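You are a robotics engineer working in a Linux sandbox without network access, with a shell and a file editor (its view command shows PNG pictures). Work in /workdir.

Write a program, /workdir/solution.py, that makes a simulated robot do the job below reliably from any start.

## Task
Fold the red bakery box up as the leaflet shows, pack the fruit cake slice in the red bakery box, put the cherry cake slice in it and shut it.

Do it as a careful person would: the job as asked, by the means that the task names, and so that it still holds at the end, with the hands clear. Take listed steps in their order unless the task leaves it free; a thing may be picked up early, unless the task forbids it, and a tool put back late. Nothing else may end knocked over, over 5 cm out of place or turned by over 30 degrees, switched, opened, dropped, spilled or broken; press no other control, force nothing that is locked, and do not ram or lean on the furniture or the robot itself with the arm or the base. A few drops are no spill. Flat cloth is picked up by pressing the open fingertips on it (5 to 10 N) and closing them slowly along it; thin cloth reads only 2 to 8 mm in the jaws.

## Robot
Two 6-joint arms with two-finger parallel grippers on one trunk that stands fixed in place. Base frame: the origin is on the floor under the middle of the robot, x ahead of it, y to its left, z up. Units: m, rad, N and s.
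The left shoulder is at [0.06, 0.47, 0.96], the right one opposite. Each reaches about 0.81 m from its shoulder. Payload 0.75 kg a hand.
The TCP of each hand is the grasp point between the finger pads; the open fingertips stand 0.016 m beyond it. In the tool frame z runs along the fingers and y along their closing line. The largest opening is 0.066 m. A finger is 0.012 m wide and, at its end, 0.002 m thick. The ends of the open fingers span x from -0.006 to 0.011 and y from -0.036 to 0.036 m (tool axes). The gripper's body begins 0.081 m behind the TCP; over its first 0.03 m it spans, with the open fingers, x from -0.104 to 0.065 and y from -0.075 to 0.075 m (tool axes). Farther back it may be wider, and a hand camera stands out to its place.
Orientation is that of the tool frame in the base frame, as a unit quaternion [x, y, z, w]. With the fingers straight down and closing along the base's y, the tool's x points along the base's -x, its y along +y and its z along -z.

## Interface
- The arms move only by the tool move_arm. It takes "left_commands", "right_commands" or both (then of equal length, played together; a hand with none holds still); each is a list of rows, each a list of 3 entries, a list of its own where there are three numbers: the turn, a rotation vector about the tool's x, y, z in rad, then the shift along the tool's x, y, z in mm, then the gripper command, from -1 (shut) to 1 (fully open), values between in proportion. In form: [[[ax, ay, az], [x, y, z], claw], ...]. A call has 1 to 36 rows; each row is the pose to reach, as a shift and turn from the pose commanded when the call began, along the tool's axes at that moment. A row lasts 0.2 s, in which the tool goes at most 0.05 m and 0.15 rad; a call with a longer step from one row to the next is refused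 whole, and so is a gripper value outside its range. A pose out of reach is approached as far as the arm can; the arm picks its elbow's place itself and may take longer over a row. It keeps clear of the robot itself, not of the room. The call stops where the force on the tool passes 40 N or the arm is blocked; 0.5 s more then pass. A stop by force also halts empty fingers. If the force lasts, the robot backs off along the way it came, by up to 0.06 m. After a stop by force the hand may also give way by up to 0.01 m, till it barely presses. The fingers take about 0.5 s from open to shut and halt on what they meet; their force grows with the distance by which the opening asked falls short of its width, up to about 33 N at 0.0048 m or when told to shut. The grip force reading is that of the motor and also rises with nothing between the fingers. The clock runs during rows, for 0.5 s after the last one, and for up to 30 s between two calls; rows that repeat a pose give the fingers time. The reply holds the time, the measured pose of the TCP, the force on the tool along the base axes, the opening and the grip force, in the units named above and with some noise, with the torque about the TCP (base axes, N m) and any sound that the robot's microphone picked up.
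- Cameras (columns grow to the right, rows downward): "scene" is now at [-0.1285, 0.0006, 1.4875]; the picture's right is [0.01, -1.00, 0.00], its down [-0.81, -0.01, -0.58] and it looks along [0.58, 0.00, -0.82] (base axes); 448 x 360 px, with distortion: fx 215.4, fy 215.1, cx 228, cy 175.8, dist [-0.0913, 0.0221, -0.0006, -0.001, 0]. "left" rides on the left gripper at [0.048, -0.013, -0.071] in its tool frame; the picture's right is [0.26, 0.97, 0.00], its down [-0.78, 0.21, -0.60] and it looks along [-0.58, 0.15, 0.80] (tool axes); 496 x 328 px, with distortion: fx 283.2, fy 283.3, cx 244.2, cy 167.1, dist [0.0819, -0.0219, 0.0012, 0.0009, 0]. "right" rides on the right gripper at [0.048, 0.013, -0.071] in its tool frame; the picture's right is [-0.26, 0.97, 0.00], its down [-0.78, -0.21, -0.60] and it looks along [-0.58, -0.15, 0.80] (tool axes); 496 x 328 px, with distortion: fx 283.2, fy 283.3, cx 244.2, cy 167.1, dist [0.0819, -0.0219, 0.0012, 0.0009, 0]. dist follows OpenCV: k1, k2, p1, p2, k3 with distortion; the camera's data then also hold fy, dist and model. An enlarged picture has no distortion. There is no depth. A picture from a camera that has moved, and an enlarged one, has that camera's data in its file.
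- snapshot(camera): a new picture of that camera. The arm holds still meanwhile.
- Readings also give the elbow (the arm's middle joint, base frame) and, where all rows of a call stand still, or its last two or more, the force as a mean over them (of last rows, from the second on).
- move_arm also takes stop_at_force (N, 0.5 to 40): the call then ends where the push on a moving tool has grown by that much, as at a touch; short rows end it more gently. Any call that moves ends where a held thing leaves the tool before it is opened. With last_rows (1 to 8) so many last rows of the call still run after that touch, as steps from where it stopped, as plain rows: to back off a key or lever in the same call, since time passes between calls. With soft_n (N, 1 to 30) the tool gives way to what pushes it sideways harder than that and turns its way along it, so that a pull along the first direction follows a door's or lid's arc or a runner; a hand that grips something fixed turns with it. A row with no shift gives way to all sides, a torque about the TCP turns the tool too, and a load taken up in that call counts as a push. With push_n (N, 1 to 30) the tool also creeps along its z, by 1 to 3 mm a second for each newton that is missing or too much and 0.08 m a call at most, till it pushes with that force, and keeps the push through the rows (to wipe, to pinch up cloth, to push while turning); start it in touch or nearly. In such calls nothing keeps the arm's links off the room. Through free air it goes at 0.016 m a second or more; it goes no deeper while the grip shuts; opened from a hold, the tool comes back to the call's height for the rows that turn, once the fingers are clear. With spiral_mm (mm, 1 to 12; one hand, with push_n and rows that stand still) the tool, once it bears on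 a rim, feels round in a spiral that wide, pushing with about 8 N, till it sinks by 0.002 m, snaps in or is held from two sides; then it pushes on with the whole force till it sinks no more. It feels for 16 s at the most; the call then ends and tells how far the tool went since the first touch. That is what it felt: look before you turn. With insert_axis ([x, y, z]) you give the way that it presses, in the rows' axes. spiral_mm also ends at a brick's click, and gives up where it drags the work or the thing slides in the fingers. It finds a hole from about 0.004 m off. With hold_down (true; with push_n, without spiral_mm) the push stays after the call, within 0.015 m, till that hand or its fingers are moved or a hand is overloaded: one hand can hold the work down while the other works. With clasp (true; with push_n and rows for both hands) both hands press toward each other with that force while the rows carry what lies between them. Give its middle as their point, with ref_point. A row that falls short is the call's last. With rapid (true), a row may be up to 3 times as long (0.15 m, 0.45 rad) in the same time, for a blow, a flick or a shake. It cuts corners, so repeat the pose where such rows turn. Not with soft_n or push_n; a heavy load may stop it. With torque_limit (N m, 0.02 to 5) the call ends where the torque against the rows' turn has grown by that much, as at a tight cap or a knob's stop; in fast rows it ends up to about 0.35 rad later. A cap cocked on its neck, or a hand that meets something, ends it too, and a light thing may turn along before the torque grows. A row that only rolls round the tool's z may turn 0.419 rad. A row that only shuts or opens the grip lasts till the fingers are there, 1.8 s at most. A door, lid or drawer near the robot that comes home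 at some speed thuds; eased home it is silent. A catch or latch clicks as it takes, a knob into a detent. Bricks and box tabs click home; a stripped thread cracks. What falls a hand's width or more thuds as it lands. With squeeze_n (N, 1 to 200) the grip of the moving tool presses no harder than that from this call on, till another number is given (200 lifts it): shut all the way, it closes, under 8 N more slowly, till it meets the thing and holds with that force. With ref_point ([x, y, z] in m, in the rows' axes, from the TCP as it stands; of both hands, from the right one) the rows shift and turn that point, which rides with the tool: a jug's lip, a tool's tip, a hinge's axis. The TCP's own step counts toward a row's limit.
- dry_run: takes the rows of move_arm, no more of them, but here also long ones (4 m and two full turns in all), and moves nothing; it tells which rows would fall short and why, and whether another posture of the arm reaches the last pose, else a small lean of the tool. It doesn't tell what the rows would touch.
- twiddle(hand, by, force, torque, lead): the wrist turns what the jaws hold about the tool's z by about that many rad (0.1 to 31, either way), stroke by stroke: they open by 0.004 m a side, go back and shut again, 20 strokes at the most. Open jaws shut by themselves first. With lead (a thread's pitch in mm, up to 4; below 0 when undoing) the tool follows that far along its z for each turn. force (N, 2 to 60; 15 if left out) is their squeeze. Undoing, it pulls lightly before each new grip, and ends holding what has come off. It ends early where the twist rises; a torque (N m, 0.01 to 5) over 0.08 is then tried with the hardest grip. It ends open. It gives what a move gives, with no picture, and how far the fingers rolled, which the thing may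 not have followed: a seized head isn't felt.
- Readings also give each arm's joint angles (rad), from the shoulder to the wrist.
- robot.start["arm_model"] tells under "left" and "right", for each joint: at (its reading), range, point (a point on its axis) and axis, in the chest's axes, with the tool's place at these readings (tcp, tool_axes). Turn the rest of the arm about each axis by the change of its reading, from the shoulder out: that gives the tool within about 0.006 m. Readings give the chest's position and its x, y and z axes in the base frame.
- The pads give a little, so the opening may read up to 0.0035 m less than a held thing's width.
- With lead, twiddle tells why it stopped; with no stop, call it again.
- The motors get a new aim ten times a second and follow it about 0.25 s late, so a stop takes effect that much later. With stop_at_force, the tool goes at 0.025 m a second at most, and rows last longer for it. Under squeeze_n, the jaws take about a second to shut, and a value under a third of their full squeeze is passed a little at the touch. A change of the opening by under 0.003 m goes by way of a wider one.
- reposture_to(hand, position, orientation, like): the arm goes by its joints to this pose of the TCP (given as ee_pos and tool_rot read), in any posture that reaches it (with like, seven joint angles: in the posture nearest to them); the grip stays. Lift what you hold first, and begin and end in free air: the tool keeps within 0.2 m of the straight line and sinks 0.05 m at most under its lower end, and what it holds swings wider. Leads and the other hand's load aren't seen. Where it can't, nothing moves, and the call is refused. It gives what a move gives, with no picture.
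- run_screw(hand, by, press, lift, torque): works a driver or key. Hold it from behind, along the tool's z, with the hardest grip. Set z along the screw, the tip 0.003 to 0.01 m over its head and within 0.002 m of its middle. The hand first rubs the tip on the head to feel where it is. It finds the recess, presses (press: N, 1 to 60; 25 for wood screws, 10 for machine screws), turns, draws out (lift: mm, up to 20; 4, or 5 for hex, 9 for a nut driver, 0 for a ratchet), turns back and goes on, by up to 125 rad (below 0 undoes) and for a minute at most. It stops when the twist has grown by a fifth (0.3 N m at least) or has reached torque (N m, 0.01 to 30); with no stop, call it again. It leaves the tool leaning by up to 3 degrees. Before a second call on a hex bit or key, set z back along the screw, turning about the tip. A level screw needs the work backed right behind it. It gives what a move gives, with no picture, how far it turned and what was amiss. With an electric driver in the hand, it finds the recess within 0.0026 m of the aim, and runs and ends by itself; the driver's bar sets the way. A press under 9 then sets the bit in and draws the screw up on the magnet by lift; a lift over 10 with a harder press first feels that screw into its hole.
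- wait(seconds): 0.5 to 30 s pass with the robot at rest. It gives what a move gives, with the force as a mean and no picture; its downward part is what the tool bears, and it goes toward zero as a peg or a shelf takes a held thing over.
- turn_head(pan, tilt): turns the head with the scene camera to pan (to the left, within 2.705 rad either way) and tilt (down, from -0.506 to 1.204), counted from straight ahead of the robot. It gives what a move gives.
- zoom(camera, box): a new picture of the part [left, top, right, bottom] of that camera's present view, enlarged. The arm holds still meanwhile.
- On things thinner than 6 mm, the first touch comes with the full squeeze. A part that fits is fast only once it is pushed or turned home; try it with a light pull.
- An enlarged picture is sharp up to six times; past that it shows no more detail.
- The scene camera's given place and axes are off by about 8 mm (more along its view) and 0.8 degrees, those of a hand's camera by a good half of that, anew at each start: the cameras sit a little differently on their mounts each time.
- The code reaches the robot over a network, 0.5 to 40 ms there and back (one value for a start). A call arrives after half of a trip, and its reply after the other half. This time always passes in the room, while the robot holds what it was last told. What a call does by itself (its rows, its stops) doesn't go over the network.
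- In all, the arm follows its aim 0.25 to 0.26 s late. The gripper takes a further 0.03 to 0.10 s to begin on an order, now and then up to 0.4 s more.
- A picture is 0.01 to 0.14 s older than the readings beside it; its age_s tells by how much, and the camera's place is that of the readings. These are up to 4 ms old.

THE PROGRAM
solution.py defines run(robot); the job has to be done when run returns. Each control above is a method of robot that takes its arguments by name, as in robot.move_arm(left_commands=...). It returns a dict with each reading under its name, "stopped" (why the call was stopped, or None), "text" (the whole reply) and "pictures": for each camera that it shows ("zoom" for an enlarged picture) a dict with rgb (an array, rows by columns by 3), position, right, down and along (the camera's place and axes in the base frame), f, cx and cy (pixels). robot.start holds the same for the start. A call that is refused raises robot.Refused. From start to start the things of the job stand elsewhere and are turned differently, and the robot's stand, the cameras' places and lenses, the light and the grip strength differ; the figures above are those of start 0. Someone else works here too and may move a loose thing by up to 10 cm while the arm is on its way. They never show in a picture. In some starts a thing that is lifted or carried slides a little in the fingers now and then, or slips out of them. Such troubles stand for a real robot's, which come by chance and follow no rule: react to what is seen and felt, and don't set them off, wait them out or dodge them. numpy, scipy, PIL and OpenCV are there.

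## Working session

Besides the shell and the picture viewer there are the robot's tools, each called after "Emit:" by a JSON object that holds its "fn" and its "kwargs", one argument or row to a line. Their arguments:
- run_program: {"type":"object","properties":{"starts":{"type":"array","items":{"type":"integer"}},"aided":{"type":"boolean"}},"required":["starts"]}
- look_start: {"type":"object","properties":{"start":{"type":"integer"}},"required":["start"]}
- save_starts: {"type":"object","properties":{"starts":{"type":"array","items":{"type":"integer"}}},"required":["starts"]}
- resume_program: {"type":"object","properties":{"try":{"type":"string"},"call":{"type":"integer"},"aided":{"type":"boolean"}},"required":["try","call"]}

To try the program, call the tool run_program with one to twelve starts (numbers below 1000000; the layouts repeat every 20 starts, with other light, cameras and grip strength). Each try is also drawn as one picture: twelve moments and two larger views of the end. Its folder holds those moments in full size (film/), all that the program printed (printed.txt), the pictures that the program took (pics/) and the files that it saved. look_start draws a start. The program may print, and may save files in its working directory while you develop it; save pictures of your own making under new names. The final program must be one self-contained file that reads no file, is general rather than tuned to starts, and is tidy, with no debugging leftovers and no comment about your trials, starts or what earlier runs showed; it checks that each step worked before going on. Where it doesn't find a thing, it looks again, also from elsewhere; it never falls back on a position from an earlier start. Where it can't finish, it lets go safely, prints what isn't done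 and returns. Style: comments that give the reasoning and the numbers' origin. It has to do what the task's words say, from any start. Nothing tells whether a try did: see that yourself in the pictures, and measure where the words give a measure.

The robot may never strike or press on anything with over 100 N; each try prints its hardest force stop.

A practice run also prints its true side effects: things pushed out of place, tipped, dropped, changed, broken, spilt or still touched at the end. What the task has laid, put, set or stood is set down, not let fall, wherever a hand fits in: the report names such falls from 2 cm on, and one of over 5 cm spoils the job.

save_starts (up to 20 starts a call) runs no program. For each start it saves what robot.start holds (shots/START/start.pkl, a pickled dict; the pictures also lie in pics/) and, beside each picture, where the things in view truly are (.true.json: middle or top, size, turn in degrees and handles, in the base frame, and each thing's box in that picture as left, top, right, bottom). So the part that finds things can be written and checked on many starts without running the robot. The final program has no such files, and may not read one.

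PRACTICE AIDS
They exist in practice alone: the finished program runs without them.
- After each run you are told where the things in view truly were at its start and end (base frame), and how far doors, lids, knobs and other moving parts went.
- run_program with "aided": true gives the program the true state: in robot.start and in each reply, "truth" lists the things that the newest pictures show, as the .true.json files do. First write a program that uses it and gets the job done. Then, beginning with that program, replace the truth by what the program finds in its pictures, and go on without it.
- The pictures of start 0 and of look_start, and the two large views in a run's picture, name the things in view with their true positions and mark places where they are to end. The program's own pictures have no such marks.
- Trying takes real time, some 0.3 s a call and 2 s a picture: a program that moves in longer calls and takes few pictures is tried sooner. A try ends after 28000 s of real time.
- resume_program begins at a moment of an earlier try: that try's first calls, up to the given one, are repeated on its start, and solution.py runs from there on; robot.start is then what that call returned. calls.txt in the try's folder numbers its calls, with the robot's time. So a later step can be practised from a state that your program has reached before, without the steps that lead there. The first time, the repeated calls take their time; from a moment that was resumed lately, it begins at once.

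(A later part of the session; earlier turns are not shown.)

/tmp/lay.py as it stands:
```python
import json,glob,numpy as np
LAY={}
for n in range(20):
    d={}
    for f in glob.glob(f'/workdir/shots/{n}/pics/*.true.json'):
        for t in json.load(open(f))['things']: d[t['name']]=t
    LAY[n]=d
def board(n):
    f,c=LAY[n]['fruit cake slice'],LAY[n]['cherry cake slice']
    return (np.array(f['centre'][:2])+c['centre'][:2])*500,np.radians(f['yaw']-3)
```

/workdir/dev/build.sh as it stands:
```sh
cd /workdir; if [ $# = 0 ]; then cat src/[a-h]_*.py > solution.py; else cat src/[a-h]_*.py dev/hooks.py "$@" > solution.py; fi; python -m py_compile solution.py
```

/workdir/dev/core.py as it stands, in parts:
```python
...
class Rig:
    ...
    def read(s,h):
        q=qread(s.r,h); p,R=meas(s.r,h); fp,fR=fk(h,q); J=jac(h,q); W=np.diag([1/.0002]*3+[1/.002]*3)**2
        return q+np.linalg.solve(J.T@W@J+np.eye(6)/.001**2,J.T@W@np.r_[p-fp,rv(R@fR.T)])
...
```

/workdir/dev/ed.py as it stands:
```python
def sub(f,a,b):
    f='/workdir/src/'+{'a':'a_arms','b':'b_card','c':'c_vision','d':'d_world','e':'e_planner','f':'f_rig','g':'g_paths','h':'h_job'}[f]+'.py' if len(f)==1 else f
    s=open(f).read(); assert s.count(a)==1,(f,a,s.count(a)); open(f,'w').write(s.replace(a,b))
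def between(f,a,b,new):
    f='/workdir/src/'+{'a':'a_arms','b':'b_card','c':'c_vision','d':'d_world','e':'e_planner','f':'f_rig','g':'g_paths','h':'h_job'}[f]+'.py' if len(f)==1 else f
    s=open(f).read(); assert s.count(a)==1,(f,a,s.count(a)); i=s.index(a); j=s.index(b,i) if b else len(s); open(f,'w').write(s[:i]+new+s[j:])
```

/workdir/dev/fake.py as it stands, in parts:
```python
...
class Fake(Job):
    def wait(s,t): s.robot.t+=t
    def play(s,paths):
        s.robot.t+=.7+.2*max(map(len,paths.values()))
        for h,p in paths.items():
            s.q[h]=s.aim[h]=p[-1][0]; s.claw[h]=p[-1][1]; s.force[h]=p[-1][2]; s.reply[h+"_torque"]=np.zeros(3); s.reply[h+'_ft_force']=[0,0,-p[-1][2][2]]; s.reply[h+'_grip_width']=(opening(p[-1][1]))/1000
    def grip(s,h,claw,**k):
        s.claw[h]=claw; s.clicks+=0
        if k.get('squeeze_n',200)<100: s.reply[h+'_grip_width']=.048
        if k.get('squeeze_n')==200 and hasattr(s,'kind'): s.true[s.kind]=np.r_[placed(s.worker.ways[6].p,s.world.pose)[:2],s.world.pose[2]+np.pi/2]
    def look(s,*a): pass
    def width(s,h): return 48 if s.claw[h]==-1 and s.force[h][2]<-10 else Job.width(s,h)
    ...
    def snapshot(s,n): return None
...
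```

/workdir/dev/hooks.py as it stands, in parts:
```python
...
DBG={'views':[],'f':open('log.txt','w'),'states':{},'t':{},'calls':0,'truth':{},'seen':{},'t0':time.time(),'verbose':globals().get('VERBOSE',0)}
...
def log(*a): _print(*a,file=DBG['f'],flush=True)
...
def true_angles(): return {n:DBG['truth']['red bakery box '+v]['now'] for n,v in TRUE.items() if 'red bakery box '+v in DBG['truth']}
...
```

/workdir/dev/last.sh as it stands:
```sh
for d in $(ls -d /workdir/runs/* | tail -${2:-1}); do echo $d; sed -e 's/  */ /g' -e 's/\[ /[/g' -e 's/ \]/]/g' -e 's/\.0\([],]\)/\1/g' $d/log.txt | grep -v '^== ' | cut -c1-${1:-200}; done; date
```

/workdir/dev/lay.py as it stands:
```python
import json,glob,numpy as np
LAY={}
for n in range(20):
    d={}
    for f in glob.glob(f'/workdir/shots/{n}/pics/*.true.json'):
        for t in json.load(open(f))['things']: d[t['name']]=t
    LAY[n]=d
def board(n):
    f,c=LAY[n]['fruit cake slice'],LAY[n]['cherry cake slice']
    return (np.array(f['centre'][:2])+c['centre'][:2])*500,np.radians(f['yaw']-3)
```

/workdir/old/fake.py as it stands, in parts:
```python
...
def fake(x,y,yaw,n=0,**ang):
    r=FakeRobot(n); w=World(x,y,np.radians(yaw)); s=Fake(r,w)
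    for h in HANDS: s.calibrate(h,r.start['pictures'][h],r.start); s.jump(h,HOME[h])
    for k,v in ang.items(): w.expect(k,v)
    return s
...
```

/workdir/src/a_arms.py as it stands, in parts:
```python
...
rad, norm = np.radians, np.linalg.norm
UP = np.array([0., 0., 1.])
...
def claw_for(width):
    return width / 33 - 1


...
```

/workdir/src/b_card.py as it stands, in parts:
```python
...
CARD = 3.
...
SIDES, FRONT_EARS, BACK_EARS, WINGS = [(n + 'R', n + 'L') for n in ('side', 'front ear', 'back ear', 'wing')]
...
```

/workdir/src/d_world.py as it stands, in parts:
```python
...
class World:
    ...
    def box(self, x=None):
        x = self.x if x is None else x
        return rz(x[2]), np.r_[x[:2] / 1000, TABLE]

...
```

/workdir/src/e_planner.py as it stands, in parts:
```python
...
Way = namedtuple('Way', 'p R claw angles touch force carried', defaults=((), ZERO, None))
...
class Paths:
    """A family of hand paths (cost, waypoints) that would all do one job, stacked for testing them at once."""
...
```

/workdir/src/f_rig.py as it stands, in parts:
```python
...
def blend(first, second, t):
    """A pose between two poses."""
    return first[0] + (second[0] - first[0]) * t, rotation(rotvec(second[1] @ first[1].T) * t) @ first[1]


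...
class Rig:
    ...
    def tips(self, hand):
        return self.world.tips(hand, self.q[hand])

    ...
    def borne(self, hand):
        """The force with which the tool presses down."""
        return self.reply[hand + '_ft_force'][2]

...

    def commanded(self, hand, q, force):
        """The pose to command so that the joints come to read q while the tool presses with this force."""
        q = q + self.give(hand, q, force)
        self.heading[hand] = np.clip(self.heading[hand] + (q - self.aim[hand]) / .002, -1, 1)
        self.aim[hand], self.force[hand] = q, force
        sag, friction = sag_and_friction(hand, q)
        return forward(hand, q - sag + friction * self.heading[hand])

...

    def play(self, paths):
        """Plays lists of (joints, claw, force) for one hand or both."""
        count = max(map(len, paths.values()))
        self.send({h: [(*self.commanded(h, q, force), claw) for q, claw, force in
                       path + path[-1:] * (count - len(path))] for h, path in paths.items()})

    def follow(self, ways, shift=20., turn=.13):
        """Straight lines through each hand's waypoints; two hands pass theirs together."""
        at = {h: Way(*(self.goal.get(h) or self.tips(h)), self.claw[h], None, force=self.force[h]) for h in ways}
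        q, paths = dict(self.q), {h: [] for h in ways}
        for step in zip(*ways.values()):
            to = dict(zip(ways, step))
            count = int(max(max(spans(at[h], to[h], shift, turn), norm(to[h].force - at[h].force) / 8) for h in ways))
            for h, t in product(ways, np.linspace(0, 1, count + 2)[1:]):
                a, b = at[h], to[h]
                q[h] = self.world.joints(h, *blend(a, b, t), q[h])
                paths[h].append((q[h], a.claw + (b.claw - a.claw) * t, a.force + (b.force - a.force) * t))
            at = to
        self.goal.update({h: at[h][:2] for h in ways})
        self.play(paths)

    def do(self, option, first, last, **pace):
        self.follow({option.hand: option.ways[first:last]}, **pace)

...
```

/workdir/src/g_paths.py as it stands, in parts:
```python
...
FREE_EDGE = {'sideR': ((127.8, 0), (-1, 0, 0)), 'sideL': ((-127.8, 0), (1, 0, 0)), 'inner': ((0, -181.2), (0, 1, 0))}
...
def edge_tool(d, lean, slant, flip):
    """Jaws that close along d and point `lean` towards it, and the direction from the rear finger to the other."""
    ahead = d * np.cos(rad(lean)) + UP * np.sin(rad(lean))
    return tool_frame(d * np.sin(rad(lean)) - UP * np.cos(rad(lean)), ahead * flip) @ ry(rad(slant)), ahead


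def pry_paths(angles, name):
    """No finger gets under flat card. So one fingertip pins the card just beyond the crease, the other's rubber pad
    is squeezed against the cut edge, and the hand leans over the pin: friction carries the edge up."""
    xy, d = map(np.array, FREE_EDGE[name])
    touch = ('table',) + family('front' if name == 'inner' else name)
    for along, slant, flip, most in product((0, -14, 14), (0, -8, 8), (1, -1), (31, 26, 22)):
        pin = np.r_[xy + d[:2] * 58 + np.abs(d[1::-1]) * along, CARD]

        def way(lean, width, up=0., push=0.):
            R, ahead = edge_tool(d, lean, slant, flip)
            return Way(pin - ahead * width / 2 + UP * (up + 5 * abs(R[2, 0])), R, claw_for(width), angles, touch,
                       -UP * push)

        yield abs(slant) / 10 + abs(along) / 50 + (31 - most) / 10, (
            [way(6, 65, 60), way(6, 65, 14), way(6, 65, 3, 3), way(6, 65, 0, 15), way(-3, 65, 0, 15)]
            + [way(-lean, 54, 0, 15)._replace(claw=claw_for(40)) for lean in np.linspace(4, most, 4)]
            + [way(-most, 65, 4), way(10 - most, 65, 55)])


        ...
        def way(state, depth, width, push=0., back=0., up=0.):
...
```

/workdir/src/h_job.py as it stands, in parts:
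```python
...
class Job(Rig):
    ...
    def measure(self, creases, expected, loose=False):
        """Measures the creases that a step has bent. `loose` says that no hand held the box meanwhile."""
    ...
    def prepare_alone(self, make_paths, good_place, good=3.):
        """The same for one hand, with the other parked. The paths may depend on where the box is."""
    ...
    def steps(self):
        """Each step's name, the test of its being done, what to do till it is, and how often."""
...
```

Emit:
{"fn": "run_program", "kwargs": {
  "starts": [4,7,0],
  "aided": true
}}

```text
start 4: the program ran to its end; ended at 182 s after 181 calls; force stops 0; side effects: none; picture: runs/084_start4/film.png
truly, at the start (base frame, m): red bakery box middle [0.422, -0.005, 0.741], turned -5.0 degrees; fruit cake slice middle [0.386, -0.314, 0.76], turned -114.0 degrees; red bakery box inside top [0.422, -0.003, 0.743], turned -5.0 degrees; cherry cake slice middle [0.466, -0.356, 0.76], turned -121.0 degrees; serving board middle [0.426, -0.335, 0.745], turned -117.0 degrees; red bakery box left back ear middle [0.329, 0.103, 0.741], turned to 0.0 degrees (shut 90.0, open 0.0); red bakery box left side middle [0.32, 0.004, 0.741], turned to -0.0 degrees (shut 90.0, open 0.0); red bakery box inner wall middle [0.408, -0.161, 0.741], turned to 0.0 degrees (shut 90.0, open 0.0); red bakery box back wall middle [0.431, 0.094, 0.741], turned to -0.0 degrees (shut 90.0, open 0.0); red bakery box wall top middle [0.411, -0.133, 0.741], turned to -0.0 degrees (shut 90.0, open 0.0); red bakery box left lid wing middle [0.349, 0.2, 0.741], turned to 0.0 degrees (shut 90.0, open 0.0); red bakery box left front ear middle [0.312, -0.096, 0.741], turned to -0.0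 degrees (shut 90.0, open 0.0); red bakery box front wall middle [0.413, -0.104, 0.741], turned to -0.0 degrees (shut 90.0, open 0.0); red bakery box lid middle [0.439, 0.189, 0.741], turned to 0.0 degrees (shut 90.0, open 0.0); red bakery box right front ear middle [0.515, -0.114, 0.741], turned to -0.0 degrees (shut 90.0, open 0.0); red bakery box right back ear middle [0.533, 0.085, 0.741], turned to 0.0 degrees (shut 90.0, open 0.0)
truly, at the end (base frame, m): red bakery box middle [0.356, 0.104, 0.741], turned 24.0 degrees; fruit cake slice middle [0.386, -0.314, 0.76], turned -114.0 degrees; red bakery box inside top [0.356, 0.105, 0.743], turned 24.0 degrees; cherry cake slice middle [0.466, -0.356, 0.76], turned -121.0 degrees; red bakery box right side middle [0.449, 0.146, 0.742], turned to 0.0 degrees (shut 90.0, open 0.0); red bakery box right back ear middle [0.408, 0.236, 0.742], turned to 0.5 degrees (shut 90.0, open 0.0); red bakery box right front ear middle [0.491, 0.055, 0.742], turned to 0.6 degrees (shut 90.0, open 0.0); red bakery box back wall middle [0.315, 0.195, 0.741], turned to 0.0 degrees (shut 90.0, open 0.0); red bakery box front wall middle [0.398, 0.013, 0.742], turned to 0.2 degrees (shut 90.0, open 0.0); red bakery box wall top middle [0.41, -0.013, 0.742], turned to -0.1 degrees (shut 90.0, open 0.0); red bakery box left side middle [0.283, 0.07, 0.767], turned to 81.0 degrees (shut 90.0, open 0.0); red bakery box right lid wing middle [0.358, 0.321, 0.742], turned to 0.1 degrees (shut 90.0, open 0.0); red bakery box left back ear middle [0.242, 0.161, 0.767], turned to 0.1 degrees (shut 90.0, open 0.0); red bakery box inner wall middle [0.421, -0.039, 0.742], turned to -0.1 degrees (shut 90.0, open 0.0); red bakery box left front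 ear middle [0.324, -0.021, 0.767], turned to 0.0 degrees (shut 90.0, open 0.0); red bakery box lid middle [0.276, 0.281, 0.741], turned to -0.0 degrees (shut 90.0, open 0.0)
truly, parts that move: red bakery box left back ear turns from 90 (shut) to 0 (open) degrees: 0 at the start, -12.1 to 0.6 on the way, 0.1 at the end; red bakery box left side turns from 90 (shut) to 0 (open) degrees: -0 at the start, -0 to 140.4 on the way, 81 at the end; red bakery box inner wall turns from 90 (shut) to 0 (open) degrees: 0 at the start, -0.1 to 0 on the way, -0.1 at the end; red bakery box back wall turns from 90 (shut) to 0 (open) degrees: -0 at the start, -0 to 0.3 on the way, 0 at the end; red bakery box wall top turns from 90 (shut) to 0 (open) degrees: -0 at the start, -0.1 to -0 on the way, -0.1 at the end; red bakery box left lid wing turns from 90 (shut) to 0 (open) degrees: 0 at the start, 0 to 0.1 on the way, 0.1 at the end; red bakery box left front ear turns from 90 (shut) to 0 (open) degrees: -0 at the start, -12.1 to -0 on the way, 0 at the end; red bakery box front wall turns from 90 (shut) to 0 (open) degrees: -0 at the start, -0 to 0.6 on the way, 0.2 at the end

start 7: the program ran to its end; ended at 76 s after 83 calls; force stops 0; side effects: none; picture: runs/084_start7/film.png
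truly, at the start (base frame, m): red bakery box middle [0.406, 0.188, 0.741], turned 68.0 degrees; fruit cake slice middle [0.507, -0.116, 0.76], turned -47.0 degrees; red bakery box inside top [0.404, 0.189, 0.743], turned 68.0 degrees; cherry cake slice middle [0.576, -0.059, 0.76], turned -54.0 degrees; red bakery box right side middle [0.445, 0.283, 0.741], turned to -0.0 degrees (shut 90.0, open 0.0); red bakery box right back ear middle [0.353, 0.32, 0.741], turned to 0.0 degrees (shut 90.0, open 0.0); red bakery box back wall middle [0.313, 0.226, 0.741], turned to -0.0 degrees (shut 90.0, open 0.0); red bakery box right front ear middle [0.537, 0.245, 0.741], turned to -0.0 degrees (shut 90.0, open 0.0); red bakery box right lid wing middle [0.258, 0.348, 0.741], turned to 0.0 degrees (shut 90.0, open 0.0); red bakery box front wall middle [0.498, 0.15, 0.741], turned to -0.0 degrees (shut 90.0, open 0.0); red bakery box lid middle [0.226, 0.262, 0.741], turned to 0.0 degrees (shut 90.0, open 0.0); red bakery box wall top middle [0.525, 0.139, 0.741], turned to -0.0 degrees (shut 90.0, open 0.0); red bakery box left side middle [0.367, 0.094, 0.741], turned to -0.0 degrees (shut 90.0, open 0.0); red bakery box left back ear middle [0.275, 0.132, 0.741], turned to 0.0 degrees (shut 90.0, open 0.0); red bakery box leaflet middle [0.673, 0.345, 0.873], turned -50.0 degrees; red bakery box left front ear middle [0.459, 0.056, 0.741], turned to -0.0 degrees (shut 90.0, open 0.0)
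truly, at the end (base frame, m): red bakery box middle [0.397, 0.157, 0.741], turned 65.0 degrees; fruit cake slice middle [0.507, -0.116, 0.76], turned -47.0 degrees; red bakery box inside top [0.395, 0.157, 0.743], turned 65.0 degrees; cherry cake slice middle [0.576, -0.059, 0.76], turned -54.0 degrees; red bakery box right back ear middle [0.351, 0.292, 0.742], turned to 0.6 degrees (shut 90.0, open 0.0); red bakery box right lid wing middle [0.258, 0.324, 0.742], turned to 0.2 degrees (shut 90.0, open 0.0); red bakery box right side middle [0.441, 0.249, 0.742], turned to 0.0 degrees (shut 90.0, open 0.0); red bakery box leaflet middle [0.673, 0.345, 0.873], turned -50.0 degrees; red bakery box back wall middle [0.307, 0.2, 0.741], turned to 0.0 degrees (shut 90.0, open 0.0); red bakery box lid middle [0.221, 0.24, 0.741], turned to -0.0 degrees (shut 90.0, open 0.0); red bakery box right front ear middle [0.531, 0.206, 0.742], turned to 0.7 degrees (shut 90.0, open 0.0)
truly, parts that move: red bakery box right side turns from 90 (shut) to 0 (open) degrees: -0 at the start, -0 to 0.2 on the way, 0 at the end; red bakery box right back ear turns from 90 (shut) to 0 (open) degrees: 0 at the start, 0 to 0.6 on the way, 0.6 at the end; red bakery box back wall turns from 90 (shut) to 0 (open) degrees: -0 at the start, -0 to 0.1 on the way, 0 at the end; red bakery box right front ear turns from 90 (shut) to 0 (open) degrees: -0 at the start, -0 to 0.7 on the way, 0.7 at the end; red bakery box right lid wing turns from 90 (shut) to 0 (open) degrees: 0 at the start, 0 to 0.2 on the way, 0.2 at the end; red bakery box front wall turns from 90 (shut) to 0 (open) degrees: -0 at the start, -0 to 0.3 on the way, 0.2 at the end; red bakery box lid turns from 90 (shut) to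 0 (open) degrees: 0 at the start, -0.1 to 0 on the way, -0 at the end; red bakery box wall top turns from 90 (shut) to 0 (open) degrees: -0 at the start, -0 to -0 on the way, -0 at the end

start 0: the program ran to its end; ended at 79 s after 88 calls; force stops 0; side effects: none; picture: runs/084_start0/film.png
truly, at the start (base frame, m): red bakery box middle [0.351, 0.151, 0.741], turned 32.0 degrees; fruit cake slice middle [0.536, -0.107, 0.76], turned -56.0 degrees; red bakery box inside top [0.35, 0.153, 0.743], turned 32.0 degrees; cherry cake slice middle [0.613, -0.061, 0.76], turned -63.0 degrees; red bakery box back wall middle [0.298, 0.236, 0.741], turned to -0.0 degrees (shut 90.0, open 0.0); red bakery box left side middle [0.264, 0.097, 0.741], turned to -0.0 degrees (shut 90.0, open 0.0); red bakery box left back ear middle [0.212, 0.182, 0.741], turned to 0.0 degrees (shut 90.0, open 0.0); red bakery box front wall middle [0.404, 0.067, 0.741], turned to -0.0 degrees (shut 90.0, open 0.0); red bakery box right side middle [0.438, 0.205, 0.741], turned to -0.0 degrees (shut 90.0, open 0.0); red bakery box right back ear middle [0.385, 0.29, 0.741], turned to 0.0 degrees (shut 90.0, open 0.0); red bakery box left front ear middle [0.317, 0.013, 0.741], turned to -0.0 degrees (shut 90.0, open 0.0); red bakery box wall top middle [0.419, 0.042, 0.741], turned to -0.0 degrees (shut 90.0, open 0.0); red bakery box lid middle [0.248, 0.316, 0.741], turned to 0.0 degrees (shut 90.0, open 0.0); red bakery box right front ear middle [0.49, 0.12, 0.741], turned to -0.0 degrees (shut 90.0, open 0.0); red bakery box inner wall middle [0.434, 0.018, 0.741], turned to 0.0 degrees (shut 90.0, open 0.0); red bakery box right lid wing middle [0.324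, 0.367, 0.741], turned to 0.0 degrees (shut 90.0, open 0.0)
truly, at the end (base frame, m): red bakery box middle [0.316, 0.131, 0.742], turned 31.0 degrees; fruit cake slice middle [0.536, -0.107, 0.76], turned -56.0 degrees; red bakery box inside top [0.315, 0.132, 0.743], turned 31.0 degrees; cherry cake slice middle [0.613, -0.061, 0.76], turned -63.0 degrees; red bakery box right lid wing middle [0.294, 0.347, 0.742], turned to 0.1 degrees (shut 90.0, open 0.0); red bakery box leaflet middle [0.633, 0.433, 0.873], turned -33.0 degrees; red bakery box right back ear middle [0.353, 0.268, 0.742], turned to 0.4 degrees (shut 90.0, open 0.0); red bakery box lid middle [0.217, 0.298, 0.741], turned to 0.0 degrees (shut 90.0, open 0.0); red bakery box back wall middle [0.265, 0.217, 0.742], turned to -0.0 degrees (shut 90.0, open 0.0); red bakery box lid flap middle [0.171, 0.375, 0.741], turned to 0.0 degrees (shut 90.0, open 0.0); red bakery box right side middle [0.404, 0.183, 0.742], turned to 0.0 degrees (shut 90.0, open 0.0)
truly, parts that move: red bakery box back wall turns from 90 (shut) to 0 (open) degrees: -0 at the start, -0 to 0.1 on the way, -0 at the end; red bakery box left side turns from 90 (shut) to 0 (open) degrees: -0 at the start, -0 to -0 on the way, 0 at the end; red bakery box left back ear turns from 90 (shut) to 0 (open) degrees: 0 at the start, 0 to 0.1 on the way, 0.1 at the end; red bakery box front wall turns from 90 (shut) to 0 (open) degrees: -0 at the start, -0 to 0.3 on the way, 0.1 at the end; red bakery box right side turns from 90 (shut) to 0 (open) degrees: -0 at the start, -0 to 1.2 on the way, 0 at the end; red bakery box right back ear turns from 90 (shut) to 0 (open) degrees: 0 at the start, 0 to 0.4 on the way, 0.4 at the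 end; red bakery box left front ear turns from 90 (shut) to 0 (open) degrees: -0 at the start, -0 to 0.3 on the way, 0.3 at the end; red bakery box wall top turns from 90 (shut) to 0 (open) degrees: -0 at the start, -0.1 to -0 on the way, -0.1 at the end
```

```bash
cd /workdir; sed -i 's/| grep -v .^== . |/| grep -v "^== " | sed -e "s,<[fc] [^>]*>,,g" |/' dev/last.sh; sh dev/last.sh 130 3
```

```text
/workdir/runs/084_start0
#12 plan l0.5/g51/az180t6[102,0,3] 0s
#30 wait <r 343 147 z1 32 t0>   l[91 1 15] F[6 -2 13] w38.9
#37 t32 measured sideR -0(0) [339. 151. 32.] <r 339 145 z1 32 t0>
#37 plan l0.8/g51/az180t6[102,-14,3] 0s
#56 wait <r 331 141 z1 31 t0> l[92 -12 14] F[7 -2 14] w39.1
#63 t55 measured sideR -1(0) [327. 144. 31.] <r 327 138 z2 31 t0>
#63 plan l0.9/g51/az180t6[102,0,3] 0s
#81 wait <r 320 133 z1 31 t0> l[92 1 15] F[6 -2 14] w38.9
#88 t79 measured sideR -1(0) [315. 136. 31.] <r 316 131 z2 31 t0>
STUCK it did not take
END 66 78.7 {'move_arm': (52, 41), 'snapshot': (17, 8), 'zoom': (16, 6), 'wait': (3, 5)} 
/workdir/runs/084_start4
#12 plan l1.6/g46/az-53t10[-102,14,3] 0s
#32 wait <r 419 -5 z1 -5 t0>   l[-92 14 14] F[-12 10 13] w39.5
#37 t37 measured sideL 1(1) [423. -5. -5.] <r 424 -7 z1 -5 t0>
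#37 plan l1.7/g46/az-53t10[-102,0,3] 0s
#55 wait sideL=2 l[-93 0 13] F[-10 8 14] w39.8
#60 t60 measured sideL 3(3) [428. -5. -4.] <r 429 -7 z1 -5 t0>
#60 plan r1.8/g49/az53t10[-102,-14,3] 0s
#78 wait sideL=35 r[-97 -12 18] F[-17 -12 18] w47.9
#83 t86 measured sideL 13(14) [432. -5. -5.] sideL=14 <r 433 -8 z1 -6 t0>
#83 plan l0.9/g14/az0t24[-115,0,11] r1.3/g45/az120t24[30,-30,5] 1s
#96 wait sideL=140 feL=-12 beL=-12 l[-35 0 33] F[-12 13 8] w31.0
#102 t112 measured sideL 82(82) [433. -4. -5.] sideL=82 feL=0 beL=0
#112 moved l0.4/g33/az0t0[-76,-12,27] [390. 120. 28.] [391. 121. 28.] <r 394 119 z2 27 t0>
#102 plan l0.5/g51/az180t6[102,0,3] 10s
#130 wait <r 385 115 z1 27 t0> l[92 2 14] F[9 -7 12] w38.6
#135 t143 measured sideR -1(0) [379. 115. 27.] <r 382 113 z2 26 t0>
#135 plan l0.7/g51/az180t6[102,-14,3] 0s
#153 wait <r 374 111 z1 26 t0> l[93 -11 14] F[3 2 15] w39.2
#158 t163 measured sideR -1(0) [366. 111. 25.] <r 369 109 z1 25 t0>
#158 plan l0.9/g51/az180t6[102,14,3] 0s
#176 wait <r 361 106 z1 25 t0> l[92 16 14] F[5 -1 16] w38.4
#181 t182 measured sideR -1(0) [354. 105. 25.] <r 356 104 z1 24 t0>
STUCK it did not take
END 163 181.9 {'move_arm': (110, 105), 'snapshot': (37, 17), 'zoom': (27, 11), 'wait': (7, 17)} 
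/workdir/runs/084_start7
#12 plan l0.5/g51/az180t6[102,0,3] 0s
#28 wait <r 403 183 z1 67 t0>   l[93 1 15] F[-5 10 15] w38.8
#35 t32 measured sideR -0(0) [398. 174. 66.] <r 403 177 z1 67 t0>
#35 plan l0.8/g51/az180t6[102,-14,3] 0s
#52 wait <r 400 173 z1 66 t0> l[93 -12 14] F[-6 10 15] w38.4
#59 t54 measured sideR 0(0) [395. 164. 65.] <r 400 167 z1 65 t0>
#59 plan l0.9/g51/az180t6[102,0,3] 0s
#76 wait <r 398 163 z1 65 t0> l[94 2 14] F[-3 9 15] w38.2
#83 t76 measured sideR 0(0) [392. 154. 64.] <r 397 157 z1 65 t0>
STUCK it did not take
END 61 76.2 {'move_arm': (47, 37), 'snapshot': (17, 8), 'zoom': (16, 6), 'wait': (3, 5)} 
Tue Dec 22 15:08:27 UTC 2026
```

```bash
cd /workdir; cat > dev/e1.py <<'EOF'
LIMIT=900
def bench(s,name,press,squeeze,extra=0):
    angles=s.world.angles(); paths=Paths(pry_paths(angles,name)); o=s.prepare_alone(lambda:paths,name if name in SIDES else 'front',9); h=o.hand; d=np.array(FREE_EDGE[name][1])
    o.ways=[w._replace(force=w.force*press/15) for w in o.ways]; first,last=o.ways[3:5]
    def st():
        p,R=s.tips(h); a=R[:,1]*np.sign(R[:,1]@d); return f"{np.degrees(np.arcsin(a[2])):.1f}:{p[2]-a[2]*32.5:.1f}/{s.borne(h):.0f}/{(s.world.box()[0]@np.cross(d,UP))@s.reply[h+'_torque']:.1f}",p[2]-a[2]*32.5
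    def note(tag):
        s.snapshot('scene'); t=true_angles(); B=DBG['truth']['red bakery box']; log(' ',tag,f'{t.get(name,np.nan):.1f}',st()[0],f'w{s.width(h):.1f} g{s.reply[h+"_grip_force"]:.0f}',(np.array(B['centre'][:2])*1000).round())
    s.look(h); s.do(o,1,2); s.look(h); s.do(o,2,3); s.do(o,3,4); lowest=np.inf; out=[]
    for t in np.linspace(0,1,16)[1:]:
        p,R=blend(first,last,t); s.follow({h:[first._replace(p=p,R=R)]}); txt,rear=st(); out.append(txt); lowest=min(lowest,rear)
        if rear>lowest+.45: break
    log(name,press,squeeze,*out[-5:]); note('before')
    s.grip(h,o.ways[5].claw,squeeze_n=squeeze); note('grip')
    for i in range(5,9):
        s.do(o,i,i+1); note(i)
        if s.width(h)<42: break
    s.grip(h,1,squeeze_n=200); s.do(o,9,None); s.measure((name,),angles,loose=True)
    return s.world.angles()[name]>4
def test(s):
    steps(s,last='finding')
    for name in ('sideR','sideL'):
        for pr,sq in ((20,6),(20,9),(24,7)):
            if bench(s,name,pr,sq): break
EOF
sh dev/build.sh dev/e1.py
```

```text
(no output)
```

Emit:
{"fn": "run_program", "kwargs": {
  "starts": [0],
  "aided": true
}}

```text
start 0: the program ran to its end; ended at 162 s after 188 calls; force stops 0; side effects: none; picture: runs/085_start0/film.png
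truly, at the start (base frame, m): red bakery box middle [0.351, 0.151, 0.741], turned 32.0 degrees; fruit cake slice middle [0.536, -0.107, 0.76], turned -56.0 degrees; red bakery box inside top [0.35, 0.153, 0.743], turned 32.0 degrees; cherry cake slice middle [0.613, -0.061, 0.76], turned -63.0 degrees; red bakery box back wall middle [0.298, 0.236, 0.741], turned to -0.0 degrees (shut 90.0, open 0.0); red bakery box left side middle [0.264, 0.097, 0.741], turned to -0.0 degrees (shut 90.0, open 0.0); red bakery box left back ear middle [0.212, 0.182, 0.741], turned to 0.0 degrees (shut 90.0, open 0.0); red bakery box front wall middle [0.404, 0.067, 0.741], turned to -0.0 degrees (shut 90.0, open 0.0); red bakery box right side middle [0.438, 0.205, 0.741], turned to -0.0 degrees (shut 90.0, open 0.0); red bakery box right back ear middle [0.385, 0.29, 0.741], turned to 0.0 degrees (shut 90.0, open 0.0); red bakery box left front ear middle [0.317, 0.013, 0.741], turned to -0.0 degrees (shut 90.0, open 0.0); red bakery box wall top middle [0.419, 0.042, 0.741], turned to -0.0 degrees (shut 90.0, open 0.0); red bakery box lid middle [0.248, 0.316, 0.741], turned to 0.0 degrees (shut 90.0, open 0.0); red bakery box right front ear middle [0.49, 0.12, 0.741], turned to -0.0 degrees (shut 90.0, open 0.0); red bakery box inner wall middle [0.434, 0.018, 0.741], turned to 0.0 degrees (shut 90.0, open 0.0); red bakery box right lid wing middle [0.324, 0.367, 0.741], turned to 0.0 degrees (shut 90.0, open 0.0)
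truly, at the end (base frame, m): red bakery box middle [0.41, 0.116, 0.741], turned 32.0 degrees; fruit cake slice middle [0.536, -0.107, 0.76], turned -56.0 degrees; red bakery box inside top [0.409, 0.118, 0.743], turned 32.0 degrees; cherry cake slice middle [0.613, -0.061, 0.76], turned -63.0 degrees; red bakery box left side middle [0.323, 0.062, 0.742], turned to 0.7 degrees (shut 90.0, open 0.0); red bakery box left front ear middle [0.376, -0.023, 0.742], turned to 0.3 degrees (shut 90.0, open 0.0); red bakery box left back ear middle [0.271, 0.147, 0.742], turned to 0.3 degrees (shut 90.0, open 0.0); red bakery box front wall middle [0.463, 0.031, 0.742], turned to 0.2 degrees (shut 90.0, open 0.0); red bakery box back wall middle [0.357, 0.201, 0.742], turned to 0.1 degrees (shut 90.0, open 0.0); red bakery box wall top middle [0.478, 0.007, 0.742], turned to -0.1 degrees (shut 90.0, open 0.0); red bakery box inner wall middle [0.493, -0.017, 0.742], turned to -0.0 degrees (shut 90.0, open 0.0); red bakery box right side middle [0.497, 0.17, 0.742], turned to 0.4 degrees (shut 90.0, open 0.0); red bakery box left lid wing middle [0.228, 0.235, 0.742], turned to 0.1 degrees (shut 90.0, open 0.0); red bakery box lid middle [0.307, 0.281, 0.742], turned to -0.2 degrees (shut 90.0, open 0.0); red bakery box right front ear middle [0.549, 0.085, 0.742], turned to 0.2 degrees (shut 90.0, open 0.0); red bakery box right back ear middle [0.444, 0.254, 0.742], turned to 0.3 degrees (shut 90.0, open 0.0)
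truly, parts that move: red bakery box back wall turns from 90 (shut) to 0 (open) degrees: -0 at the start, -0 to 0.2 on the way, 0.1 at the end; red bakery box left side turns from 90 (shut) to 0 (open) degrees: -0 at the start, -0 to 6.2 on the way, 0.7 at the end; red bakery box left back ear turns from 90 (shut) to 0 (open) degrees: 0 at the start, 0 to 0.3 on the way, 0.3 at the end; red bakery box front wall turns from 90 (shut) to 0 (open) degrees: -0 at the start, -0 to 0.3 on the way, 0.2 at the end; red bakery box right side turns from 90 (shut) to 0 (open) degrees: -0 at the start, -0 to 12.6 on the way, 0.4 at the end; red bakery box right back ear turns from 90 (shut) to 0 (open) degrees: 0 at the start, 0 to 0.3 on the way, 0.3 at the end; red bakery box left front ear turns from 90 (shut) to 0 (open) degrees: -0 at the start, -0 to 0.3 on the way, 0.3 at the end; red bakery box wall top turns from 90 (shut) to 0 (open) degrees: -0 at the start, -0.1 to -0 on the way, -0.1 at the end
```

```bash
cd /workdir; sh dev/last.sh 130
```

```text
/workdir/runs/085_start0
#12 plan l0.5/g51/az180t6[102,0,3] 0s
sideR 20 6 4.1:1.6/8/-0.2 3.5:1.5/7/-0.1 2.9:1.5/6/-0.1 2.4:1.5/6/0.1 2.0:2.0/5/0.6
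 before 0.0 2.0:2.0/5/0.6 w66.2 g0 [351. 151.]
 grip 0.6 1.6:2.7/5/0.2 w55.0 g6 [351. 152.]
 5 6.4 -3.7:8.4/6/0.5 w54.3 g5 [351. 151.]
 6 0.0 -12.1:16.3/3/0.1 w41.9 g0 [352. 151.]
#40 t34 measured sideR -1(0) [345. 153. 32.] <r 345 147 z1 32 t0>  
#40 plan l0.5/g51/az180t6[102,0,3] 0s
sideR 20 9 3.4:1.1/8/-0.2 2.8:1.0/6/-0.1 2.4:1.0/6/0.4 2.2:1.4/6/0.6 1.6:2.2/4/0.5
 before 0.1 1.6:2.2/4/0.5 w65.7 g0 [345. 147.]
 grip 0.3 1.0:3.0/4/0.1 w52.4 g5 [346. 148.]
 5 4.1 -3.7:8.2/5/0.4 w51.5 g5 [346. 147.]
 6 12.6 -12.0:16.6/5/0.4 w50.3 g7 [344. 145.]
 7 0.1 -20.9:24.2/3/0.1 w40.9 g0 [342. 145.]
#71 t61 measured sideR -1(0) [336. 147. 32.] <r 336 140 z1 32 t0>
#71 plan l0.5/g51/az180t6[102,0,3] 0s
sideR 24 7 3.8:0.9/11/-0.2 3.6:0.9/10/-0.2 3.1:1.0/9/-0.2 2.6:0.9/6/-0.1 1.9:1.6/6/0.6
 before 0.2 1.9:1.6/6/0.6 w65.9 g0 [336. 140.]
 grip 0.3 1.9:1.9/5/0.5 w59.1 g7 [337. 141.]
 5 6.8 -3.4:7.8/7/0.5 w59.1 g7 [337. 141.]
 6 0.0 -12.0:16.2/3/-0.1 w44.1 g0 [338. 141.]
 7 0.0 -20.6:23.0/9/0.1 w39.1 g0 [338. 141.]
#101 t88 measured sideR -1(0) [332. 142. 32.] <r 332 136 z1 32 t0>
#110 moved l0.5/g39/az0t0[0,30,3] [390. 120. 32.] [393. 118. 33.] <r 393 112 z2 33 t0>
#101 plan l2.0/g9/az0t6[-102,0,3] 10s
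sideL 20 6 3.9:1.5/6/-0.2 3.4:1.5/6/-0.2 2.9:1.4/5/-0.2 2.2:1.7/5/0.4 1.5:2.4/4/0.4
 before 0.3 1.5:2.4/4/0.4 w65.3 g0 [393. 112.]
 grip 0.8 1.5:2.7/6/0.3 w47.2 g6 [392. 112.]
 5 5.9 -3.8:8.3/5/0.4 w47.2 g6 [393. 112.]
 6 0.1 -12.3:15.3/20/0.4 w38.6 g0 [394. 112.]
#136 t119 measured sideL -2(0) [400. 120. 33.] <r 400 114 z2 33 t0>
#136 plan l0.7/g16/az0t6[-102,0,3] 0s
sideL 20 9 3.9:1.0/7/-0.2 3.5:1.0/6/-0.2 2.5:1.2/1/0.1 2.3:1.3/4/0.4 2.1:1.7/5/0.5
 before 0.1 2.1:1.7/5/0.5 w65.7 g0 [400. 114.]
 grip 0.8 1.6:2.5/3/0.1 w49.5 g1 [400. 115.]
 5 6.2 -4.0:7.9/5/0.4 w48.6 g8 [400. 115.]
 6 0.1 -12.6:15.5/18/0.3 w39.9 g0 [402. 116.]
#162 t141 measured sideL -2(0) [409. 123. 32.] <r 408 117 z1 32 t0>
#162 plan l0.7/g24/az0t6[-102,0,3] 0s
sideL 24 7 4.0:1.1/11/-0.4 3.4:1.2/6/-0.0 2.7:1.1/5/0.0 2.3:1.3/7/0.5 1.9:1.8/6/0.5
 before 0.1 1.9:1.8/6/0.5 w65.9 g0 [408. 117.]
 grip 0.1 1.9:2.1/6/0.3 w56.2 g5 [407. 116.]
 5 0.7 -3.5:7.8/1/0.2 w56.2 g2 [408. 116.]
 6 0.6 -11.7:15.0/20/0.5 w40.9 g0 [407. 116.]
#188 t162 measured sideL -1(1) [411. 122. 32.] 
END 165 162.2 {'move_arm': (110, 117), 'snapshot': (51, 27), 'zoom': (27, 12)} 
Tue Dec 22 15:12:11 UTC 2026
```

```bash
cd /workdir; cat > /tmp/e.py <<'EOF'
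exec(open('/workdir/dev/ed.py').read())
sub('f','def commanded(self, hand, q, force):','def commanded(self, hand, q, force, firm):')
sub('f','''        self.aim[hand], self.force[hand] = q, force
''','''        if firm:  # whichever way the shoulder creeps, its friction is not to take anything off the press
            self.heading[hand][1] = 1
        self.aim[hand], self.force[hand] = q, force
''')
sub('f','def play(self, paths):','def play(self, paths, firm=False):')
sub('f','self.commanded(h, q, force)','self.commanded(h, q, force, firm)')
sub('f','def follow(self, ways, shift=20., turn=.13):','def follow(self, ways, shift=20., turn=.13, firm=False):')
sub('f','''for h in ways})
        self.play(paths)''','''for h in ways})
        self.play(paths, firm)''')
sub('g','''        def way(lean, width, up=0., push=0.):
            R, ahead = edge_tool(d, lean, slant, flip)
            return Way(pin - ahead * width / 2 + UP * (up + 5 * abs(R[2, 0])), R, claw_for(width), angles, touch,
                       -UP * push)
''','''        def way(lean, width, up=0., push=0.):
            R, ahead = edge_tool(d, lean, slant, flip)
            up += 5 * abs(R[2, 0]) + max(0, ahead[2] * width - CARD)
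            return Way(pin - ahead * width / 2 + UP * up, R, claw_for(width), angles, touch,
                       (d * .2 * (width < 60) - UP) * push)
''')
sub('g','[way(6, 65, 60), way(6, 65, 14), way(6, 65, 3, 3), way(6, 65, 0, 15), way(-3, 65, 0, 15)]','[way(5, 65, 60), way(5, 65, 10), way(5, 65, 0, 3), way(5, 65, 0, 15), way(-2, 65, 0, 15)]')
sub('/workdir/dev/fake.py','def play(s,paths)','def play(s,paths,firm=0)')
f='/workdir/dev/e1.py'
sub(f,'np.linspace(0,1,16)','np.linspace(0,1,13)')
sub(f,'s.follow({h:[first._replace(p=p,R=R)]})','s.follow({h:[first._replace(p=p,R=R)]},firm=True)')
sub(f,'s.do(o,i,i+1); note(i)','s.do(o,i,i+1,firm=True); note(i)')
sub(f,'((20,6),(20,9),(24,7))','((15,11),(18,13))')
sub(f,"*out[-5:]","*out[-3:]")
sub(f,"; note('before')","")
sub(f,"/{s.borne(h):.0f}/","/{s.borne(h):.0f}|{norm(s.reply[h+'_ft_force']):.0f}/")
EOF
python /tmp/e.py; sh dev/build.sh dev/e1.py
```

```text
(no output)
```

Emit:
{"fn": "run_program", "kwargs": {
  "starts": [0,7],
  "aided": true
}}

```text
start 0: the program ran to its end; ended at 90 s after 105 calls; force stops 0; side effects: none; picture: runs/086_start0/film.png
truly, at the start (base frame, m): red bakery box middle [0.351, 0.151, 0.741], turned 32.0 degrees; fruit cake slice middle [0.536, -0.107, 0.76], turned -56.0 degrees; red bakery box inside top [0.35, 0.153, 0.743], turned 32.0 degrees; cherry cake slice middle [0.613, -0.061, 0.76], turned -63.0 degrees; red bakery box back wall middle [0.298, 0.236, 0.741], turned to -0.0 degrees (shut 90.0, open 0.0); red bakery box left side middle [0.264, 0.097, 0.741], turned to -0.0 degrees (shut 90.0, open 0.0); red bakery box left back ear middle [0.212, 0.182, 0.741], turned to 0.0 degrees (shut 90.0, open 0.0); red bakery box front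 wall middle [0.404, 0.067, 0.741], turned to -0.0 degrees (shut 90.0, open 0.0); red bakery box right side middle [0.438, 0.205, 0.741], turned to -0.0 degrees (shut 90.0, open 0.0); red bakery box right back ear middle [0.385, 0.29, 0.741], turned to 0.0 degrees (shut 90.0, open 0.0); red bakery box left front ear middle [0.317, 0.013, 0.741], turned to -0.0 degrees (shut 90.0, open 0.0); red bakery box wall top middle [0.419, 0.042, 0.741], turned to -0.0 degrees (shut 90.0, open 0.0); red bakery box lid middle [0.248, 0.316, 0.741], turned to 0.0 degrees (shut 90.0, open 0.0); red bakery box right front ear middle [0.49, 0.12, 0.741], turned to -0.0 degrees (shut 90.0, open 0.0); red bakery box inner wall middle [0.434, 0.018, 0.741], turned to 0.0 degrees (shut 90.0, open 0.0); red bakery box right lid wing middle [0.324, 0.367, 0.741], turned to 0.0 degrees (shut 90.0, open 0.0)
truly, at the end (base frame, m): red bakery box middle [0.406, 0.113, 0.742], turned 31.0 degrees; fruit cake slice middle [0.536, -0.107, 0.76], turned -56.0 degrees; red bakery box inside top [0.406, 0.114, 0.743], turned 31.0 degrees; cherry cake slice middle [0.613, -0.061, 0.76], turned -63.0 degrees; red bakery box left side middle [0.319, 0.061, 0.746], turned to 9.8 degrees (shut 90.0, open 0.0); red bakery box left back ear middle [0.268, 0.146, 0.746], turned to 0.4 degrees (shut 90.0, open 0.0); red bakery box left front ear middle [0.37, -0.025, 0.746], turned to 0.3 degrees (shut 90.0, open 0.0); red bakery box back wall middle [0.355, 0.199, 0.742], turned to -0.0 degrees (shut 90.0, open 0.0); red bakery box front wall middle [0.458, 0.027, 0.742], turned to 0.4 degrees (shut 90.0, open 0.0); red bakery box wall top middle [0.472, 0.002, 0.742], turned to -0.1 degrees (shut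 90.0, open 0.0); red bakery box inner wall middle [0.487, -0.022, 0.742], turned to -0.0 degrees (shut 90.0, open 0.0); red bakery box left lid wing middle [0.227, 0.236, 0.742], turned to 0.0 degrees (shut 90.0, open 0.0); red bakery box right side middle [0.494, 0.165, 0.745], turned to 7.8 degrees (shut 90.0, open 0.0); red bakery box lid middle [0.307, 0.28, 0.741], turned to 0.0 degrees (shut 90.0, open 0.0); red bakery box right back ear middle [0.443, 0.25, 0.745], turned to -0.0 degrees (shut 90.0, open 0.0); red bakery box right front ear middle [0.545, 0.079, 0.745], turned to -0.1 degrees (shut 90.0, open 0.0)
truly, parts that move: red bakery box back wall turns from 90 (shut) to 0 (open) degrees: -0 at the start, -0 to 0.2 on the way, -0 at the end; red bakery box left side turns from 90 (shut) to 0 (open) degrees: -0 at the start, -0 to 26 on the way, 9.8 at the end; red bakery box left back ear turns from 90 (shut) to 0 (open) degrees: 0 at the start, 0 to 0.4 on the way, 0.4 at the end; red bakery box front wall turns from 90 (shut) to 0 (open) degrees: -0 at the start, -0 to 0.4 on the way, 0.4 at the end; red bakery box right side turns from 90 (shut) to 0 (open) degrees: -0 at the start, -0 to 27.4 on the way, 7.8 at the end; red bakery box right back ear turns from 90 (shut) to 0 (open) degrees: 0 at the start, 0 to 0.1 on the way, -0 at the end; red bakery box left front ear turns from 90 (shut) to 0 (open) degrees: -0 at the start, -0 to 0.3 on the way, 0.3 at the end; red bakery box wall top turns from 90 (shut) to 0 (open) degrees: -0 at the start, -0.1 to -0 on the way, -0.1 at the end

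start 7: the program ran to its end; ended at 110 s after 123 calls; force stops 1, the hardest at 40 N; side effects: none; picture: runs/086_start7/film.png
truly, at the start (base frame, m): red bakery box middle [0.406, 0.188, 0.741], turned 68.0 degrees; fruit cake slice middle [0.507, -0.116, 0.76], turned -47.0 degrees; red bakery box inside top [0.404, 0.189, 0.743], turned 68.0 degrees; cherry cake slice middle [0.576, -0.059, 0.76], turned -54.0 degrees; red bakery box right side middle [0.445, 0.283, 0.741], turned to -0.0 degrees (shut 90.0, open 0.0); red bakery box right back ear middle [0.353, 0.32, 0.741], turned to 0.0 degrees (shut 90.0, open 0.0); red bakery box back wall middle [0.313, 0.226, 0.741], turned to -0.0 degrees (shut 90.0, open 0.0); red bakery box right front ear middle [0.537, 0.245, 0.741], turned to -0.0 degrees (shut 90.0, open 0.0); red bakery box right lid wing middle [0.258, 0.348, 0.741], turned to 0.0 degrees (shut 90.0, open 0.0); red bakery box front wall middle [0.498, 0.15, 0.741], turned to -0.0 degrees (shut 90.0, open 0.0); red bakery box lid middle [0.226, 0.262, 0.741], turned to 0.0 degrees (shut 90.0, open 0.0); red bakery box wall top middle [0.525, 0.139, 0.741], turned to -0.0 degrees (shut 90.0, open 0.0); red bakery box left side middle [0.367, 0.094, 0.741], turned to -0.0 degrees (shut 90.0, open 0.0); red bakery box left back ear middle [0.275, 0.132, 0.741], turned to 0.0 degrees (shut 90.0, open 0.0); red bakery box leaflet middle [0.673, 0.345, 0.873], turned -50.0 degrees; red bakery box left front ear middle [0.459, 0.056, 0.741], turned to -0.0 degrees (shut 90.0, open 0.0)
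truly, at the end (base frame, m): red bakery box middle [0.414, 0.185, 0.741], turned 68.0 degrees; fruit cake slice middle [0.507, -0.116, 0.76], turned -47.0 degrees; red bakery box inside top [0.412, 0.185, 0.743], turned 68.0 degrees; cherry cake slice middle [0.576, -0.059, 0.76], turned -54.0 degrees; red bakery box left side middle [0.376, 0.09, 0.747], turned to 12.0 degrees (shut 90.0, open 0.0); red bakery box left front ear middle [0.469, 0.054, 0.747], turned to 0.2 degrees (shut 90.0, open 0.0); red bakery box left back ear middle [0.284, 0.127, 0.747], turned to 0.3 degrees (shut 90.0, open 0.0); red bakery box front wall middle [0.506, 0.148, 0.742], turned to 0.3 degrees (shut 90.0, open 0.0); red bakery box wall top middle [0.533, 0.137, 0.742], turned to -0.1 degrees (shut 90.0, open 0.0); red bakery box back wall middle [0.321, 0.222, 0.742], turned to 0.2 degrees (shut 90.0, open 0.0); red bakery box inner wall middle [0.56, 0.127, 0.742], turned to -0.0 degrees (shut 90.0, open 0.0); red bakery box right side middle [0.451, 0.28, 0.742], turned to 0.5 degrees (shut 90.0, open 0.0); red bakery box right front ear middle [0.544, 0.243, 0.742], turned to 0.3 degrees (shut 90.0, open 0.0); red bakery box left lid wing middle [0.196, 0.173, 0.742], turned to 0.3 degrees (shut 90.0, open 0.0); red bakery box right back ear middle [0.359, 0.316, 0.742], turned to 0.3 degrees (shut 90.0, open 0.0); red bakery box lid middle [0.233, 0.256, 0.742], turned to -0.2 degrees (shut 90.0, open 0.0)
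truly, parts that move: red bakery box right side turns from 90 (shut) to 0 (open) degrees: -0 at the start, -0 to 6.3 on the way, 0.5 at the end; red bakery box right back ear turns from 90 (shut) to 0 (open) degrees: 0 at the start, 0 to 0.3 on the way, 0.3 at the end; red bakery box back wall turns from 90 (shut) to 0 (open) degrees: -0 at the start, -0 to 0.2 on the way, 0.2 at the end; red bakery box right front ear turns from 90 (shut) to 0 (open) degrees: -0 at the start, -0 to 0.5 on the way, 0.3 at the end; red bakery box right lid wing turns from 90 (shut) to 0 (open) degrees: 0 at the start, 0 to 0.2 on the way, 0.2 at the end; red bakery box front wall turns from 90 (shut) to 0 (open) degrees: -0 at the start, -0 to 0.5 on the way, 0.3 at the end; red bakery box lid turns from 90 (shut) to 0 (open) degrees: 0 at the start, -0.2 to 0 on the way, -0.2 at the end; red bakery box wall top turns from 90 (shut) to 0 (open) degrees: -0 at the start, -0.1 to -0 on the way, -0.1 at the end
```

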